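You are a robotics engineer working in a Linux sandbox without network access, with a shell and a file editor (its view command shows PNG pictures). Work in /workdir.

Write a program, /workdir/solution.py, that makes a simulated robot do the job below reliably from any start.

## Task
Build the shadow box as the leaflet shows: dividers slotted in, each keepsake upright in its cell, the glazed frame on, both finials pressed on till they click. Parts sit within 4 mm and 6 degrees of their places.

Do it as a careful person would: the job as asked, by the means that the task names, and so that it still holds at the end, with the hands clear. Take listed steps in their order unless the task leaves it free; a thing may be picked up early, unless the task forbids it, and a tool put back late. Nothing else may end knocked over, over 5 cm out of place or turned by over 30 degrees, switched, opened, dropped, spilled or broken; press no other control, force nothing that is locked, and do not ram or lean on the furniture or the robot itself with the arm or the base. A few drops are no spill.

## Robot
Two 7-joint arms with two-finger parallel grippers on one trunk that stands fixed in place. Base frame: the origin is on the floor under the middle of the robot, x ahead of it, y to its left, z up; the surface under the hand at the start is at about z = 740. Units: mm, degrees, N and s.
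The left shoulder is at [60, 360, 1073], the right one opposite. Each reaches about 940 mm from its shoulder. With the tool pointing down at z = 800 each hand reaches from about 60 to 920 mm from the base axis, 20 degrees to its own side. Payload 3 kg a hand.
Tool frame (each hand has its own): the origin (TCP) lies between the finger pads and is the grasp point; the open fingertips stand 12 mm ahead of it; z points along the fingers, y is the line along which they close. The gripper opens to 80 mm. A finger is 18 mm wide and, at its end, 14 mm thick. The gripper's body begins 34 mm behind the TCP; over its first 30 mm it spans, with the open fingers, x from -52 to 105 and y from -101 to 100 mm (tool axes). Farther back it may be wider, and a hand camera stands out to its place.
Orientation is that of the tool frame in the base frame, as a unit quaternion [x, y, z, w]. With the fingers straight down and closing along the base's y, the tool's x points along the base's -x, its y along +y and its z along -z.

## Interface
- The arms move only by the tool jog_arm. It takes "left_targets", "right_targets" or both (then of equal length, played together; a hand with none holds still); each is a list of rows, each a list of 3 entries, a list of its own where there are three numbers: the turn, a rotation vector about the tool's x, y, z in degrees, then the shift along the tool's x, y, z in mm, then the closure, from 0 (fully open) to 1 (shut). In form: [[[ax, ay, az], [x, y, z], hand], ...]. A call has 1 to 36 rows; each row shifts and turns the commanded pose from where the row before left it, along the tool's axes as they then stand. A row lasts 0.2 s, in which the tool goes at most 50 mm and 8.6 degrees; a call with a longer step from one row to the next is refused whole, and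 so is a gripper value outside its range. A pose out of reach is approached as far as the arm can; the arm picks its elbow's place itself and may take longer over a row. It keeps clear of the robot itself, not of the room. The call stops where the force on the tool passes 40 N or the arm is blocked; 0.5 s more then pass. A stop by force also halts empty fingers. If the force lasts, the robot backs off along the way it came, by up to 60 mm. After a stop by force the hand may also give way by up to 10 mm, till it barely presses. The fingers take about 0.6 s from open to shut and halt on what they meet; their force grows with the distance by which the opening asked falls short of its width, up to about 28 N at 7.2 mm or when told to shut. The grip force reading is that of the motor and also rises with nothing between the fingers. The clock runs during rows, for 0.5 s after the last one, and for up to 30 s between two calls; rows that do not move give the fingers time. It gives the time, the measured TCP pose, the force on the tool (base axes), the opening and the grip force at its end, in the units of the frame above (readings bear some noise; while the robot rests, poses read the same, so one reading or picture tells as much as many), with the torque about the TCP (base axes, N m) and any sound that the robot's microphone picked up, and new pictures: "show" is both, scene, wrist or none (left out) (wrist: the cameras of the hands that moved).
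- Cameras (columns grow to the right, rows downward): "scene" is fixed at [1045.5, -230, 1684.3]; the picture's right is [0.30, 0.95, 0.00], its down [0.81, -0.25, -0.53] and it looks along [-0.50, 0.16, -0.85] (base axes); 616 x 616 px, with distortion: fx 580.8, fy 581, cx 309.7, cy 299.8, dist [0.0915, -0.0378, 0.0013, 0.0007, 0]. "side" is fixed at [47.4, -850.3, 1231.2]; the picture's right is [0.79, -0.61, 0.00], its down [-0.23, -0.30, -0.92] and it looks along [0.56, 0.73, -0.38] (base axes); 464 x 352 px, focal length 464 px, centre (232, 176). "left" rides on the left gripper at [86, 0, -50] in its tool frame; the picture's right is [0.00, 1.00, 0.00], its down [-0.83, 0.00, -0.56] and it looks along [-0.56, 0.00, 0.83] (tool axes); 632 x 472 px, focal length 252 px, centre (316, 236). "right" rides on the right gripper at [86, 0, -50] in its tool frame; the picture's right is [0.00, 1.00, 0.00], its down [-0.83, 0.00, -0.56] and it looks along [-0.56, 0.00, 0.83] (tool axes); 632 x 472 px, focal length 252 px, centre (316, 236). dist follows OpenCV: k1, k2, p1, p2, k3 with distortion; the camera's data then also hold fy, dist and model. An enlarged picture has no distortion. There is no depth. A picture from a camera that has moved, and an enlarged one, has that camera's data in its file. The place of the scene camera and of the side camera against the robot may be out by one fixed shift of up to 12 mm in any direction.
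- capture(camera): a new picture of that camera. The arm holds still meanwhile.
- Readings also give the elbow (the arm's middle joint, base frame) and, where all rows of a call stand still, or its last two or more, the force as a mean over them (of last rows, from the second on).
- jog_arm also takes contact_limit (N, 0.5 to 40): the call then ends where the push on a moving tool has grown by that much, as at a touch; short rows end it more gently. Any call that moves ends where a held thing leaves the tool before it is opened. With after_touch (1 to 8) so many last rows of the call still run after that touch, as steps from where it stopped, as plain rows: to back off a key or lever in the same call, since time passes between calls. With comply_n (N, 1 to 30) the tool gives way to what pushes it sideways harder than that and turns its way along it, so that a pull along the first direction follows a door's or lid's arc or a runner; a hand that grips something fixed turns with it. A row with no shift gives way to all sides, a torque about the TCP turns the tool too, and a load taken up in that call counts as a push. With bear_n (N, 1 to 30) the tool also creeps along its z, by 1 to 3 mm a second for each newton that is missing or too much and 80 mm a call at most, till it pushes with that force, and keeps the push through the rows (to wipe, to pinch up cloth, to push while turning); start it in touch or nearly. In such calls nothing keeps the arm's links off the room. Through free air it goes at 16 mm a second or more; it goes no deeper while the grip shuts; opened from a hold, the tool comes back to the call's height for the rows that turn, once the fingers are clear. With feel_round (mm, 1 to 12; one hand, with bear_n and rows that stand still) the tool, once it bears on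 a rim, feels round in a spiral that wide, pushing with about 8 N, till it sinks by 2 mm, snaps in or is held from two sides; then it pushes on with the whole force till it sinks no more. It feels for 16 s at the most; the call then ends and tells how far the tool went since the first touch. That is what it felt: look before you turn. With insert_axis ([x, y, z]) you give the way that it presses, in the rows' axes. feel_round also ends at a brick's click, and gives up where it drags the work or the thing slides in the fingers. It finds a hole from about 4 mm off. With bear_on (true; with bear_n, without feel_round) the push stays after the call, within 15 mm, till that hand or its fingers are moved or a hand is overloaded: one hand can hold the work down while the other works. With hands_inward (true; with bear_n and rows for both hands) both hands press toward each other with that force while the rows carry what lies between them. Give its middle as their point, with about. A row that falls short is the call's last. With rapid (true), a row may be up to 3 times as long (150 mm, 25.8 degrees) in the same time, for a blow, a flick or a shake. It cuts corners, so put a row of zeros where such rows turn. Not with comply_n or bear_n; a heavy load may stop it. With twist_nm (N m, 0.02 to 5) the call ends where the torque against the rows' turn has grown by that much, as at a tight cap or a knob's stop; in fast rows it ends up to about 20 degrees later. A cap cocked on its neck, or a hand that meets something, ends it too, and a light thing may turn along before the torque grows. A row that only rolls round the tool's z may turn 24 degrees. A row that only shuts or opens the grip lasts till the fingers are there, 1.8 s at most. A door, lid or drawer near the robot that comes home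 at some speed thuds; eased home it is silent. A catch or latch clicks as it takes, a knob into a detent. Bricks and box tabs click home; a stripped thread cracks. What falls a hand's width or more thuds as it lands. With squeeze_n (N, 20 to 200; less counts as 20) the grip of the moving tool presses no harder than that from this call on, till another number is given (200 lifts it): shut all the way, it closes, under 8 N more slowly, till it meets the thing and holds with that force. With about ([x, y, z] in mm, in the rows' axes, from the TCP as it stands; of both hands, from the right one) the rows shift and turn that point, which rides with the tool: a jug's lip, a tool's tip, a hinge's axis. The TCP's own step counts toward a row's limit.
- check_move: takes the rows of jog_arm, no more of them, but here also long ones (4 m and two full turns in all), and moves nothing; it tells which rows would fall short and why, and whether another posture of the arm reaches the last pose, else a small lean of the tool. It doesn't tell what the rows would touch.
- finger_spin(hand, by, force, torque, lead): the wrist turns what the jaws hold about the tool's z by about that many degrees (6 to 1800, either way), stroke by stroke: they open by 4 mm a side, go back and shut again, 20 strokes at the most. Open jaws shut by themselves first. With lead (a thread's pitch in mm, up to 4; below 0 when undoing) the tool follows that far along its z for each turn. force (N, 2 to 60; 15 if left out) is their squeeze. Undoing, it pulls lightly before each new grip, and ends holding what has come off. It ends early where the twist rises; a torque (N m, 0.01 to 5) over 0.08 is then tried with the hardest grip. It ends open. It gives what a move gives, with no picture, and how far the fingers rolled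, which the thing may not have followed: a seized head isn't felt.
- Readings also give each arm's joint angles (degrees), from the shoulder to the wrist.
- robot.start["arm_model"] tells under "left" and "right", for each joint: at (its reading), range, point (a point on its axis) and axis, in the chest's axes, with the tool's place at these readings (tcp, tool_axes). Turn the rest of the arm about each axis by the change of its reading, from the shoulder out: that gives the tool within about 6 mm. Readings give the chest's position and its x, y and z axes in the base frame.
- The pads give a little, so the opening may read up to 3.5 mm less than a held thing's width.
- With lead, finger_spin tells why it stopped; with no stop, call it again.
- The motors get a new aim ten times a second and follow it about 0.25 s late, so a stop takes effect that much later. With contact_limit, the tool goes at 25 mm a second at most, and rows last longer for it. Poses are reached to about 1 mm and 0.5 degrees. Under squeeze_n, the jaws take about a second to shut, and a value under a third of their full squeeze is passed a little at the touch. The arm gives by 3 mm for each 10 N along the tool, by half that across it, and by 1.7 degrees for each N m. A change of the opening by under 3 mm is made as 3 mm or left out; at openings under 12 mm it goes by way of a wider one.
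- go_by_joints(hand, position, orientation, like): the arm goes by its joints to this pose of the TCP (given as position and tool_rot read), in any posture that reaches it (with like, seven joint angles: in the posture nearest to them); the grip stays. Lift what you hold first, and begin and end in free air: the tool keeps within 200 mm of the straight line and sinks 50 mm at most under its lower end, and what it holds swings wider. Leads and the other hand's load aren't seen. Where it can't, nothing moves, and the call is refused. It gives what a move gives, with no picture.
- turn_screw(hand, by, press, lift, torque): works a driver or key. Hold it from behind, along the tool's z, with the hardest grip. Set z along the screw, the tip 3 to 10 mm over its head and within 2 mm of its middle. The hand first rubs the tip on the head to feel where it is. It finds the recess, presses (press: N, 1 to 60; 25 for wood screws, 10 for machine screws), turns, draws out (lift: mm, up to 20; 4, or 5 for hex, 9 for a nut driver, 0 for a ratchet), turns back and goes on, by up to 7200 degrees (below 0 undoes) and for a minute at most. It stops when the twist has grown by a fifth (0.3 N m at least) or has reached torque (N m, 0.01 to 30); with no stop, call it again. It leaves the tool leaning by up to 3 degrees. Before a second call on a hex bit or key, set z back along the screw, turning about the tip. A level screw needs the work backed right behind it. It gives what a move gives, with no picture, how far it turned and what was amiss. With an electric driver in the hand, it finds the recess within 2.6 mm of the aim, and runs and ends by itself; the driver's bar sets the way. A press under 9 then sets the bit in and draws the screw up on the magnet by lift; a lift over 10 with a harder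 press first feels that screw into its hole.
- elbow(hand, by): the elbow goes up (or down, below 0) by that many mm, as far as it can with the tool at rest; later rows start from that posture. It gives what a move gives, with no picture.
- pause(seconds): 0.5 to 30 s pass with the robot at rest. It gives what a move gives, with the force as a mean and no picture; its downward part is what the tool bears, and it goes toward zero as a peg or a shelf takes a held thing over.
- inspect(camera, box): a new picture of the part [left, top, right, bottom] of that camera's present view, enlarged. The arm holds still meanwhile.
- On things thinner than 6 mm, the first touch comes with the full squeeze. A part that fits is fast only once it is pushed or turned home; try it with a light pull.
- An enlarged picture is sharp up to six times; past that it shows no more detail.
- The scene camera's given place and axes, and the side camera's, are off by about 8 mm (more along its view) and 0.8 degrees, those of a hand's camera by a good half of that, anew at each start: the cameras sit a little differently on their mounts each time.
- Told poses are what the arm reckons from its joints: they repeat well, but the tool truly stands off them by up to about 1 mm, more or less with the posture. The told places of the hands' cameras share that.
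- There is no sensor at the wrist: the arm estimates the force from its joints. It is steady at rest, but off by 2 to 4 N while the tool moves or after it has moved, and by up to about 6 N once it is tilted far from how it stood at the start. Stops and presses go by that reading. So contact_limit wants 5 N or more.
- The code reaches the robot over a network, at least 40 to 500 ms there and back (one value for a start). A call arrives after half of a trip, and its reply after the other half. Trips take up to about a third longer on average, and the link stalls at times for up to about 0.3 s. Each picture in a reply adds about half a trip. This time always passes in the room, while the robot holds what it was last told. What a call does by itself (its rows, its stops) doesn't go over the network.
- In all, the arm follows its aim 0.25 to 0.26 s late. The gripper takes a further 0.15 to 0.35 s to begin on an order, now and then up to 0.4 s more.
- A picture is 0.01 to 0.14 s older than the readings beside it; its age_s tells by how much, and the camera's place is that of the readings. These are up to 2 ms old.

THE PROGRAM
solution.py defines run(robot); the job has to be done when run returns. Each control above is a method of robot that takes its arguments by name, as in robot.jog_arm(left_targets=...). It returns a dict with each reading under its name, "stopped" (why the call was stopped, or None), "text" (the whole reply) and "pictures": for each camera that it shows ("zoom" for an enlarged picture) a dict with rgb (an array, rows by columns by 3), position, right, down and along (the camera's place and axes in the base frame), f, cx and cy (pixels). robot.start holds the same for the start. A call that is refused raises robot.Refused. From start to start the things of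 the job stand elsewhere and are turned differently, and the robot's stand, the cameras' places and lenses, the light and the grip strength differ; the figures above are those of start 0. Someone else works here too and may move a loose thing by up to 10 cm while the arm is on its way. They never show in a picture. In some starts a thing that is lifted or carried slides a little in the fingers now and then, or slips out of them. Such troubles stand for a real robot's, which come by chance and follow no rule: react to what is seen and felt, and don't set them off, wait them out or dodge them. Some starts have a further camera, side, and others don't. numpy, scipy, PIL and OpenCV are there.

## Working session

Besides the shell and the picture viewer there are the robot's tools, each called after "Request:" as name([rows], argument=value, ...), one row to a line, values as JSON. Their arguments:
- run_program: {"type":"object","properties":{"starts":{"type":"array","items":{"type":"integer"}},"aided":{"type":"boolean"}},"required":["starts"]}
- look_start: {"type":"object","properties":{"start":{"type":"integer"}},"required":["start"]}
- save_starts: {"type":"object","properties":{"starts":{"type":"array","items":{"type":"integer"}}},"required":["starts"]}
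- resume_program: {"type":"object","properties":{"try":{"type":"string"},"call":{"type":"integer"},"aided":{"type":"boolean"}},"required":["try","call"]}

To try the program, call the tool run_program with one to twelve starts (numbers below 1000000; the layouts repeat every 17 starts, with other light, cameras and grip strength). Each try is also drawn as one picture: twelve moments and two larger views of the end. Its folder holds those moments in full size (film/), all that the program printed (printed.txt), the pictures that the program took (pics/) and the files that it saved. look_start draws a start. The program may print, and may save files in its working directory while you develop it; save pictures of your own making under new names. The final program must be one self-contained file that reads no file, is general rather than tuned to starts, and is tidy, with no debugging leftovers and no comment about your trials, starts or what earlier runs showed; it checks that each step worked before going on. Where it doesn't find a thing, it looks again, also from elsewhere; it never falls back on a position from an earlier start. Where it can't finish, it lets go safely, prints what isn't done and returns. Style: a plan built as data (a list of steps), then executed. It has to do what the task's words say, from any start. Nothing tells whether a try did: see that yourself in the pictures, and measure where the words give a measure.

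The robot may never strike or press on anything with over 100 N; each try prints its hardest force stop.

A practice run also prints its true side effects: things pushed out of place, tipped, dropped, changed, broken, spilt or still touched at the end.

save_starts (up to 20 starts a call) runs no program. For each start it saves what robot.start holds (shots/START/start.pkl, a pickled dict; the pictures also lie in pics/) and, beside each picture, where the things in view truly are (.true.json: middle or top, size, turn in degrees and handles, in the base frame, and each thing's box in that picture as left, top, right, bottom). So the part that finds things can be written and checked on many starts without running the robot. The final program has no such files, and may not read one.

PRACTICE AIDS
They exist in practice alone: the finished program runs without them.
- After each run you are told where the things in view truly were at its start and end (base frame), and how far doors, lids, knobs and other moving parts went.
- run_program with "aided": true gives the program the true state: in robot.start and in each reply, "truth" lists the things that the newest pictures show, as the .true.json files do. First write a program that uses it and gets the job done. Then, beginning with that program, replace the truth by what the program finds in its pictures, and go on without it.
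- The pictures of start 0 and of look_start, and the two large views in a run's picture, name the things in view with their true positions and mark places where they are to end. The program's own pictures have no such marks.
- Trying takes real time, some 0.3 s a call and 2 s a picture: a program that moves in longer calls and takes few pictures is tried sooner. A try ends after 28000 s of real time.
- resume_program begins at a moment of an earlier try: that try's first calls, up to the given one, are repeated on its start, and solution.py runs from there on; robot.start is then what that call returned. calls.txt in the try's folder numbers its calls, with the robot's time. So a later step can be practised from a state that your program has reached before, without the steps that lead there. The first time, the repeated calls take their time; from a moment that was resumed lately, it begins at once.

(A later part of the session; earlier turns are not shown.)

```bash
cd /workdir && cat src/p8* src/p9*
```

```text
# ---------------------------------------------------------------- moving about and looking


def stance(ahead, aside, up, lean, yaw=0):
    """Where the tool stands to look at something, relative to that."""
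    return Pose.level(0, 0, 0, yaw) @ Pose((ahead, aside, up), pointing_down(0, lean))


OVERVIEW = [stance(70, 0, 200, -15)]
ROUND_STANCES = [stance(0, 75, 100, 0), stance(35, 0, 120, -15), stance(0, -75, 100, 0)]
BOX_STANCES = [stance(35, 75, 165, -15), stance(35, -75, 165, -15)]
CALIBRATION = [(-28, 0, 195, 0, -45), (25, 0, 190, -15, 0), (-70, 0, 175, 18, 0), (-8, 0, 182, 0, 60),
               (-15, 0, 200, 0, 125)]


class Surveyor:
    """Moves the hands over the table and keeps the scene up to date from what they see."""

    def __init__(self, robot):
        self.arms = [Arm(robot, 'left'), Arm(robot, 'right')]
        self.scene, self.active = Scene(), None

    # ------------------------------------------------------------ travel

    def aloft(self, arm, pose):
        """The pose raised, if need be, till the hand and what it holds clear all that stands."""
        outline = [pose(hand_outline(arm.width))]
        held = arm.load and arm.load.thing
        if held:
            outline.append((pose @ arm.load.pose)(held.kind.points))
        highest = self.scene.obstacles(held)[:, 2].max(initial=MAT_Z + 53)
        return pose.shifted(Z * max(0, highest + 9 - np.vstack(outline)[:, 2].min()))

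    def way(self, arm, goal, start=None):
        start = start or arm.aim
        return [self.aloft(arm, start), self.aloft(arm, goal), goal]

    def go(self, arm, *way, **options):
        """A move that is to meet nothing."""
        reply = arm.move(*way, **options)
        if reply['stopped']:
            raise Setback(reply['stopped'])

    def park(self, arm):
        rest = Pose((430, 400 * arm.side, 1000), pointing_down())
        if np.linalg.norm(arm.aim.p - rest.p) > 20:
            arm.raise_elbow()
            self.go(arm, *self.way(arm, rest))

    def make_way_for(self, arm):
        self.active = arm
        for other in self.arms:
            if other is not arm:
                self.park(other)

    def travel(self, arm, goal, **options):
        self.make_way_for(arm)
        if not arm.load:
            arm.raise_elbow()
        self.go(arm, *self.way(arm, goal), rest=3, **options)
        if np.linalg.norm(arm.measured.p - goal.p) > 6:
            arm.aim = arm.measured
            raise Setback(f'the {arm.name} hand fell short')

    # ------------------------------------------------------------ looking

    def vantages(self, arm, target, stances, yaw=0):
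        """The stances round the target that the arm can take, tipped toward or from it as need be."""
        axis = unit(np.cross(Z, target - arm.shoulder))
        obstacles = self.scene.obstacles()
        poses = []
        for one in stances:
            tipped = (Pose(target, turn(axis * tip) @ turn(Z * yaw)) @ one for tip in (0, -8, 8, -16, 16, -24, 24))
            poses += itertools.islice((pose for pose in tipped if arm.reaches(pose) and
                                       self.scene.room(pose, OPEN, obstacles) > 15), 1)
        return poses

    def views(self, arm, poses, points=None):
        views = []
        for pose in poses:
            arm.width = OPEN
            self.travel(arm, pose)
            views.append(arm.look(points))
        return views

    def views_of(self, target, stances, yaws=(0,), points=None, arms=None):
        """Views of the target from as many of the stances as one hand can take."""
        arms = sorted(arms or self.arms, key=lambda arm: -arm.side * target[1] - 220 * (arm is self.active))
        choices = [(arm, self.vantages(arm, target, stances, yaw)) for arm in arms for yaw in yaws]
        for arm, poses in sorted(choices, key=lambda choice: -len(choice[1])):
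            self.make_way_for(arm)
            if poses and arm.can_follow([self.aloft(arm, arm.aim), *poses]):
                return self.views(arm, poses, points)
        return []

    def sweep(self, shift=0):
        """Views of the whole mat and its surroundings."""
        spots = [(side * (across + shift), along + shift) for side in SIDES
                 for across, along in ((380, 110), (380, -70), (120, -70), (120, 110))]
        return [view for spot in spots for view in self.views_of(self.scene.mat((*spot, 8)), OVERVIEW)]

    def chart(self, views, masked):
        """A map of the mat and the table beside it, blind to the masked things."""
        extent = self.scene.mat(corners((-570, 570), (-180, 270), (0,)))
        hulls = []
        for thing in masked:
            points = thing.kind.hull if thing.kind.solids else thing.kind.points
            hulls.append(thing.pose(points + 4 * np.sign(points - thing.kind.middle)))
        return Map(views, extent.min(0), extent.max(0), 2, hulls)

    # ------------------------------------------------------------ first bearings

    def get_bearings(self):
        for shift in (0, 70, -50):
            try:
                views = self.find_mat(shift)
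                self.find_case(views)
                self.scene.mat = fit_edges(MAT, self.scene.mat, views, 14)[0]
                self.find_parts(self.sweep() + views)
                return
            except Setback as setback:
                reason = setback
        raise reason

    def find_mat(self, shift):
        """Find the mat, and take its grey for each camera's white balance."""
        views = []
        for arm in self.arms:
            poses = [Pose((460 + shift, y * arm.side, 1020), pointing_down(0, -15)) for y in (340, 110)]
            views += self.views(arm, poses)
        score, mat = Map(views, (200, -650), (950, 650), 5).seek_box(MAT, TABLE_Z, range(84, 97, 3))[0]
        if score < 0.3:
            raise Setback('the mat was not found')
        points = mat(corners(range(-400, 401, 8), range(-150, 151, 8), (MAT.height,)))
        for arm in self.arms:
            colours = np.vstack([view.sample(view.raw * view.clear_of()[..., None], view.project(points))
                                 for view in views if view.arm is arm])
            arm.white_balance = 1 / np.nanmedian(colours / (colours.mean(1, keepdims=True) + 1e-3), 0)
        self.scene.mat = mat
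        return views

    def find_case(self, views):
        """Find the case, calibrate both cameras on it, and tell by its ring which way it faces."""
        case = self.chart(views, []).seek_box(CASE, MAT_Z)[0][1]
        close_views = []
        for arm in reversed(self.arms):
            stances = [stance(*numbers, -arm.side * yaw) for *numbers, yaw in CALIBRATION]
            own = self.views(arm, self.vantages(arm, case(CASE.middle), stances), case(CASE.hull * 1.25))
            guesses = [case @ Pose.level(0, 0, 0, yaw) for yaw in (0, 90)]
            case, quality, arm.mount = best_fit(calibrate(arm, guess, own) for guess in guesses)
            if quality < 0.65 or len(own) < 4:
                arm.mount = Pose()
                raise Setback(f'the {arm.name} camera did not make out the case')
            close_views += own
        ends = [case @ symmetry for symmetry in CASE.turns]
        gold = []
        for end in ends:
            ring = end(RING + CIRCLE[:13] * 8.5)
            gold.append(max(np.nan_to_num(view.sample(GOLD.match(view.colours(250)), view.project(ring))).mean()
                            for view in close_views))
        if abs(gold[0] - gold[1]) < 0.15:
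            raise Setback('the ring of the case was not found')
        self.scene.case.pose = ends[np.argmax(gold)].at_height(MAT_Z)

    def find_parts(self, views):
        scene = self.scene
        for kinds in ([FRAME], [LONG_DIVIDER, SHORT_DIVIDER]):
            chart = self.chart(views, scene.known())
            for part in scene.parts:
                if part.kind in kinds:
                    self.assign(part, chart)
        dividers = [part.pose for part in scene.known() if part.kind.grips is DIVIDER_GRIPS]
        if dividers:
            scene.rack.pose = Pose(np.mean([pose.p for pose in dividers], 0), dividers[0].R).at_height(MAT_Z)
        chart = self.chart(views, scene.known())
        for part in scene.parts:
            if isinstance(part.kind, Round):
                self.assign(part, chart)

    def assign(self, thing, chart, avoid=()):
        """Put the thing at the likeliest place on the map that is not spoken for."""
        kind = thing.kind
        if isinstance(kind, Round):
            candidates = chart.seek_round(kind)
        else:
            base = thing.pose.p[2] if thing.place else RACK_Z if kind.grips is DIVIDER_GRIPS else MAT_Z
            candidates = chart.seek_box(kind, base)
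        taken = [other.middle for other in self.scene.known(thing) if other.kind in (kind, WATCH, REEL, NEST)]
        for score, pose in candidates:
            if score > 0.12 and all(np.linalg.norm((pose.p - spot)[:2]) > 16 for spot in (*taken, *avoid)):
                if thing is self.scene.landmark:
                    pose = Pose.level(*pose.p, wrapped(pose.yaw, thing.pose.yaw, 180))
                thing.pose = pose
                return True
        return False

    # ------------------------------------------------------------ one thing

    def examine(self, thing):
        """Fix the thing's pose from close by; if it is not where it was, look ever farther round."""
        scene, empty = self.scene, []
        for attempt in range(6):
            if thing.pose is not None:
                if self.look_closely(thing, 40 * (attempt % 3)):
                    return
                empty.append(thing.middle)
            if attempt < 2 and empty:
                views = self.views_of(empty[0], [stance(70, aside, 200, -15) for aside in (-70, 70)])
            else:
                views = self.sweep(20 * (attempt - 3))
            masked = [other for other in scene.known(thing)
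                      if thing is not scene.landmark and (attempt % 2 == 0 or other is not scene.case)]
            if views:
                self.assign(thing, self.chart(views, masked), empty[1:])
        raise Setback(f'the {thing.kind.name} was not found')

    def look_closely(self, thing, yaw, arms=None):
        kind = thing.kind
        if isinstance(kind, Round):
            views = self.views_of(thing.middle, ROUND_STANCES, (yaw, -yaw), thing.middle + SPHERE * 38)
        else:
            yaws = (yaw, yaw + 45, yaw - 45)
            if kind.grips is DIVIDER_GRIPS:
                yaws = sorted((wrapped(thing.pose.yaw + flip) for flip in (0, 180)), key=abs)
            surroundings = thing.pose(kind.hull + 15 * np.sign(kind.hull - kind.middle))
            views = self.views_of(thing.middle, BOX_STANCES, yaws, surroundings, arms)
        if len(views) < 2:
            return False
        pose = self.fit_round(thing, views) if isinstance(kind, Round) else self.fit_box(thing, views)
        if pose is None:
            return False
        thing.seen_by = views[0].arm
        self.scene.update(thing, pose)
        return True

    def patches(self, thing, views, reach):
        return [Patch(view, thing.kind, thing.pose, reach, self.scene.hiding(thing, view.camera.p))
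                for view in views]

    def fit_round(self, thing, views):
        kind = thing.kind
        patches = self.patches(thing, views, 12)
        pose = fit_round(patches, thing.pose, 12)
        if np.median([patch.likeness(pose) for patch in patches]) < 1.2:
            return None
        middle = pose(kind.middle)
        ground = self.scene.ground(middle + CIRCLE * kind.radius)
        if pose.tilt < 45 and (tipped := self.scene.astride(kind, pose)):
            tipped = climb(patches, tipped, (1, 1, 0, 0, 0))
            tipped = climb(patches, self.scene.astride(kind, tipped) or tipped, (0.5, 0.5, 0, 0, 0))
            if sum(patch.evidence(tipped) - 0.92 * patch.evidence(pose) for patch in patches) > 0:
                return tipped
        if pose.tilt < 9 or (kind is FINIAL and pose.tilt < 55 and np.ptp(ground) == 0):
            pose = climb(patches, kind.lying(middle, Z), (0.5, 0.5, 0.5, 0, 0))
        return kind.lying(pose(kind.middle), pose.R[:, 2])

    def fit_box(self, thing, views):
        """A box is taken to lie level at its usual height unless the views clearly tell otherwise."""
        kind, start = thing.kind, thing.pose
        level = Pose.level(*start.p[:2], self.scene.rest_height(kind, start), start.yaw)
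        pose, quality = best_fit(fit_edges(kind, level, views, reach) for reach in (9, 36))
        if thing is not self.scene.landmark:
            leeway = (20, 20, 5, 2 if kind is FRAME else 0.01, 4, 10)
            free, free_quality = best_fit(fit_edges(kind, guess, views, 14, leeway) for guess in (start, pose))
            if np.abs(free(kind.hull) - pose(kind.hull))[:, 2].max() > 2.5 and free_quality > quality:
                pose, quality = free, free_quality
        return pose if quality > 0.4 else None


# ---------------------------------------------------------------- building

ATTEMPTS = 12   # moves and checks that one step may take
TOUCH = 7       # N at which a hand that feels its way stops
JAMMED = {LONG_DIVIDER: 17, SHORT_DIVIDER: 17}     # stopped lower than this, it has slewed in the fingers
FEELING_OFFSETS = [(1.3, 0), (-1.3, 0), (0, 1.3), (0, -1.3), (2.6, 0), (-2.6, 0)]


class Builder(Surveyor):
    """Carries out the steps. Each action moves the work on by one stage and tells if it is done."""

    def carry_out(self, step):
        scene = self.scene
        goal = (scene.case.pose @ step.place).p
        free = [part for part in scene.parts if part.kind is step.kind and not part.place]
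        thing = min(free, key=lambda part: np.linalg.norm(part.middle - goal) if part.pose else np.inf)
        reason = 'it did not come to rest in its place'
        for attempt in range(ATTEMPTS):
            try:
                if attempt and not self.covered():
                    self.examine(scene.landmark)
                self.examine(thing)
                if getattr(self, step.action)(thing, step.place):
                    thing.pose, thing.place = scene.case.pose @ step.place, step.place
                    return
            except Setback as setback:
                reason = str(setback)
                self.let_go()
        raise Setback(reason)

    def covered(self):
        """Whether the case lies under a frame that is not yet known to be seated."""
        case, frame = self.scene.case, self.scene.frame
        return frame.pose and not frame.place and np.linalg.norm(frame.pose.p - case.pose.p) < 80

    # ------------------------------------------------------------ the leaflet's actions

    def slot_in(self, divider, place):
        aside, above = self.misplacement(divider, place)
        if aside < 3 and above < 2.5:
            return True
        self.transfer(divider, place)
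        return False

    def stand_in(self, keepsake, place):
        aside, above = self.misplacement(keepsake, place)
        standing = above < 3 and keepsake.pose.tilt < 12
        if standing and aside < 2.5:
            return True
        if standing and aside < 18:
            self.slide(keepsake, (self.scene.case.pose @ place).p)
        else:
            self.transfer(keepsake, place)
        return False

    def lay_on(self, frame, place):
        """Only with both pegs through its holes does the frame lie flat on the rim."""
        aside, above = self.misplacement(frame, place)
        if aside > 10 or above > 2.5:
            self.transfer(frame, place)
            return False
        goal = self.scene.case.pose @ place
        frame.place = place
        self.scene.update(frame, Pose.level(*frame.pose.p[:2], goal.p[2], wrapped(frame.pose.yaw, goal.yaw, 180)))
        return True

    def press_on(self, finial, place):
        aside, above = self.misplacement(finial, place)
        if aside > 6 or above > 4:
            self.transfer(finial, place)
            return False
        if not finial.clicked:
            arm = self.touch_top(finial, (self.scene.case.pose @ place).p)
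            clicks = arm.clicks
            for force in (20, 30):
                if arm.clicks == clicks:
                    arm.move(arm.aim, rest=10, bear_n=force)
            finial.clicked = arm.clicks > clicks
            self.back_off(arm)
        return finial.clicked

    def misplacement(self, thing, place):
        """By how much the thing is beside and above its place."""
        goal, kind = self.scene.case.pose @ place, thing.kind
        points = kind.hull if kind.solids else kind.middle[None]
        offsets = min(((thing.pose @ symmetry)(points) - goal(points) for symmetry in kind.turns),
                      key=np.linalg.norm)
        return np.linalg.norm(offsets[:, :2], axis=1).max(), np.abs(offsets[:, 2]).max()

    # ------------------------------------------------------------ from one place to another

    def choose(self, transfers):
        """The first of these transfers whose whole way the arm can follow."""
        for transfer in transfers[:30]:
            arm = transfer.arm
            self.make_way_for(arm)
            there = self.way(arm, transfer.approach)
            if arm.can_follow([*there, transfer.pick, *self.way(arm, transfer.put, transfer.pick)]):
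                return transfer
        return None

    def transfer(self, thing, place):
        """Bring the thing to its place, or else to a spot from where that can be done."""
        kind, planner, case = thing.kind, Planner(self.scene, thing), self.scene.case
        goal = case.pose @ place
        if thing.pose.tilt > 45:
            return self.set_aside(thing, planner, kind.turning_grips, range(0, 111, 10), thing.middle)
        drops = np.arange(0, 28, 2) if isinstance(kind, Round) else (0,)
        transfer = self.choose(planner.best(self.arms, kind.grips, [(0, goal @ t) for t in kind.turns], drops))
        if not transfer:
            return self.set_aside(thing, planner, kind.grips, (0,), (goal.p[0] - 150, goal.p[1] / 2, MAT_Z))
        arm = transfer.arm
        in_case = case.pose.inverse @ transfer.put @ transfer.grip.pose.inverse
        if not self.covered():
            # The same hand, turned the same way, shares its errors between looking and placing.
            self.look_closely(self.scene.landmark, arm.attitude(transfer.put)[3], [arm])
        self.pick_up(thing, transfer)
        self.carry(arm, case.pose @ in_case)
        if kind is not FRAME:
            self.check_case(arm)
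        clicks = arm.clicks
        self.set_down(arm, case.pose @ in_case, transfer.drop)
        thing.clicked = arm.clicks > clicks

    def set_aside(self, thing, planner, grips, tilts, near):
        """Set the thing on a free spot of the mat, as nearly upright as can be."""
        kind, goals = thing.kind, []
        for rank, spot in enumerate(self.scene.free_spots(thing, near)):
            for tilt in {side * tilt for tilt in tilts for side in SIDES}:
                for symmetry in kind.turns[::2]:
                    pose = symmetry @ Pose(R=turn(Y * tilt))
                    resting = spot - Z * pose(kind.points)[:, 2].min() - pose(kind.middle) * (1, 1, 0)
                    goals.append((2 * rank + abs(tilt), pose.shifted(resting)))
        transfer = self.choose(planner.best(self.arms, grips, goals))
        if not transfer:
            raise Setback(f'no hand can get at the {kind.name}')
        goal = transfer.put @ transfer.grip.pose.inverse
        self.pick_up(thing, transfer)
        self.carry(transfer.arm, goal)
        self.set_down(transfer.arm, goal, 0)

    # ------------------------------------------------------------ taking

    def align(self, arm, goal):
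        """Go to the goal, and again till the arm also reads that it is there."""
        for _ in range(4):
            error = arm.measured.inverse @ goal
            if np.linalg.norm(error(SPHERE * 50) - SPHERE * 50, axis=1).max() < 0.6:
                break
            if arm.aim is goal:
                arm.aim = arm.measured
            self.go(arm, goal, rest=3)
        arm.aim = goal

    @staticmethod
    def feel(arm, goal):
        """Go gently to the goal or till a touch; gives how far off the goal still is."""
        arm.move(goal, pace=3, contact_limit=TOUCH)
        return np.linalg.norm(arm.measured.p - goal.p)

    @staticmethod
    def back_off(arm):
        arm.move(arm.aim.shifted(Z * 35), pace=10, rest=2)
        arm.aim = arm.measured

    def pick_up(self, thing, transfer):
        arm, pick, name = transfer.arm, transfer.pick, thing.kind.name
        arm.width = transfer.opening
        self.travel(arm, transfer.approach)
        self.align(arm, arm.aim)
        self.check_unmoved(thing, arm)
        if self.feel(arm, pick) > 3.5:
            raise Setback(f'the fingers met something on their way to the {name}')
        arm.grip(0)
        if abs(arm.opening - transfer.grip.width) > min(3.5, transfer.grip.width / 2):
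            arm.grip(transfer.opening)
            raise Setback(f'the fingers missed the {name}')
        short = pick.inverse(arm.measured.p) * (1, 0, 1)
        arm.load = Load(thing, (transfer.grip.pose @ Pose(short)).inverse, arm.measured, arm.opening)
        self.go(arm, arm.aim.shifted(Z * 20), pace=8)

    def check_unmoved(self, thing, arm):
        kind = thing.kind
        if isinstance(kind, Round):
            patch, = self.patches(thing, [arm.look(thing.middle + SPHERE * 34)], 6)
            pose = climb([patch], thing.pose, (2, 2, 0, 0, 0))
            patch.learn(pose, 1.5)
            there = patch.likeness(pose) > 0.8
        else:
            pose, quality = fit_edges(kind, thing.pose, [arm.look()], 5, (2, 2, 0.01, 0.01, 0.01, 1))
            there = quality > 0.2
        if not there or np.linalg.norm(pose.p - thing.pose.p) > 4:
            raise Setback(f'the {kind.name} has been moved')

    # ------------------------------------------------------------ setting down

    def carry(self, arm, goal):
        """Bring the held thing high over this pose."""
        self.travel(arm, self.aloft(arm, goal @ arm.load.pose.inverse), pace=30, spin=6)
        self.check_hold(arm)

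    @staticmethod
    def check_hold(arm):
        if not arm.holds():
            raise Setback(f'the {arm.load.thing.kind.name} slipped')

    def check_case(self, arm):
        landmark = self.scene.landmark
        pose, quality = fit_edges(landmark.kind, landmark.pose, [arm.look()], 5, (2, 2, 1, 0.01, 0.01, 0.7))
        if quality < 0.2 or np.linalg.norm(pose.p - landmark.pose.p) > 4:
            raise Setback('the case has been moved')

    def set_down(self, arm, goal, drop):
        """Lower the held thing to this pose and let go. If it is stopped on the way, feel for its seat."""
        thing, put = arm.load.thing, goal @ arm.load.pose.inverse
        kind = thing.kind
        slack = 12 if isinstance(kind, Round) and kind is not FINIAL else 5
        self.go(arm, self.aloft(arm, put))
        self.align(arm, put.shifted(Z * {FRAME: 22, FINIAL: 11}.get(kind, 31 - drop)))
        seated = self.feel(arm, put.shifted(-Z)) < slack
        if not seated and kind is FINIAL:
            arm.move(arm.aim, rest=10, bear_n=16, feel_round=4, insert_axis=(-Z @ put.R).tolist())
            seated = arm.measured.p[2] < put.p[2] + slack - 1
        first_touch = arm.measured.p[2]
        for offset in FEELING_OFFSETS:
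            if not seated and arm.measured.p[2] > max(first_touch - 4, put.p[2] + JAMMED.get(kind, 0)):
                beside = put.shifted(goal.R[:, :2] @ offset)
                self.go(arm, arm.aim.shifted(Z * 2.5))
                self.align(arm, beside.at_height(arm.aim.p[2]))
                seated = self.feel(arm, beside.shifted(-Z)) < slack
        self.check_hold(arm)
        if not seated:
            raise Setback(f'the {kind.name} would not go down')
        self.release(arm, arm.opening + Planner.RELEASE)
        thing.pose = thing.pose.shifted(-Z * drop)

    def release(self, arm, opening):
        load, arm.load = arm.load, None
        load.thing.pose = arm.measured @ load.pose
        arm.grip(opening)
        self.back_off(arm)

    def let_go(self):
        """Put back what a hand still holds, and lift the hands clear."""
        for arm in self.arms:
            if arm.holds():
                origin = arm.load.origin
                arm.move(self.aloft(arm, arm.aim), self.aloft(arm, origin), pace=30)
                self.feel(arm, origin)
                self.release(arm, arm.opening + 8)
            elif arm.load:
                lost = arm.measured @ arm.load.pose
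                arm.load.thing.pose, arm.load = Pose.level(*lost.p[:2], MAT_Z, lost.yaw), None
            arm.move(self.aloft(arm, arm.aim))

    # ------------------------------------------------------------ with shut fingers

    def touch_top(self, thing, foot):
        """Put shut fingers on top of a round thing whose foot is there; gives the arm."""
        thing.pose = Pose(foot)
        planner = Planner(self.scene, thing)
        grips = [Round.grip(thing.kind.height + 0.3 * abs(lean) + 1, 0, lean, 0, abs(lean)) for lean in (0, 12, -12)]
        transfer = self.choose(planner.best(self.arms, grips, [(0, thing.pose @ t) for t in thing.kind.turns]))
        if not transfer:
            raise Setback(f'no hand can get at the {thing.kind.name}')
        arm = transfer.arm
        arm.width = 0
        self.travel(arm, transfer.put.shifted(Z * 6))
        self.align(arm, arm.aim)
        if not arm.move(arm.aim.shifted(-Z * 14), pace=1.5, contact_limit=5)['stopped']:
            raise Setback(f'the {thing.kind.name} was not felt')
        return arm

    def slide(self, thing, goal):
        """Slide a keepsake along the floor of its cell with a finger on its top."""
        arm = self.touch_top(thing, thing.pose.p)
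        arm.move(arm.aim.shifted((goal - thing.pose.p) * (1, 1, 0) - Z * 0.5), pace=1, rest=2)
        thing.pose = Pose(goal)
        self.back_off(arm)


def run(robot):
    builder, done = Builder(robot), 0
    try:
        builder.get_bearings()
        for step in PLAN:
            builder.carry_out(step)
            done += 1
    except (Setback, robot.Refused) as trouble:
        print(f'Stopped: {trouble}. Not done:', '; '.join(map(str, PLAN[done:])))
    builder.let_go()
    for arm in builder.arms:
        builder.park(arm)
```

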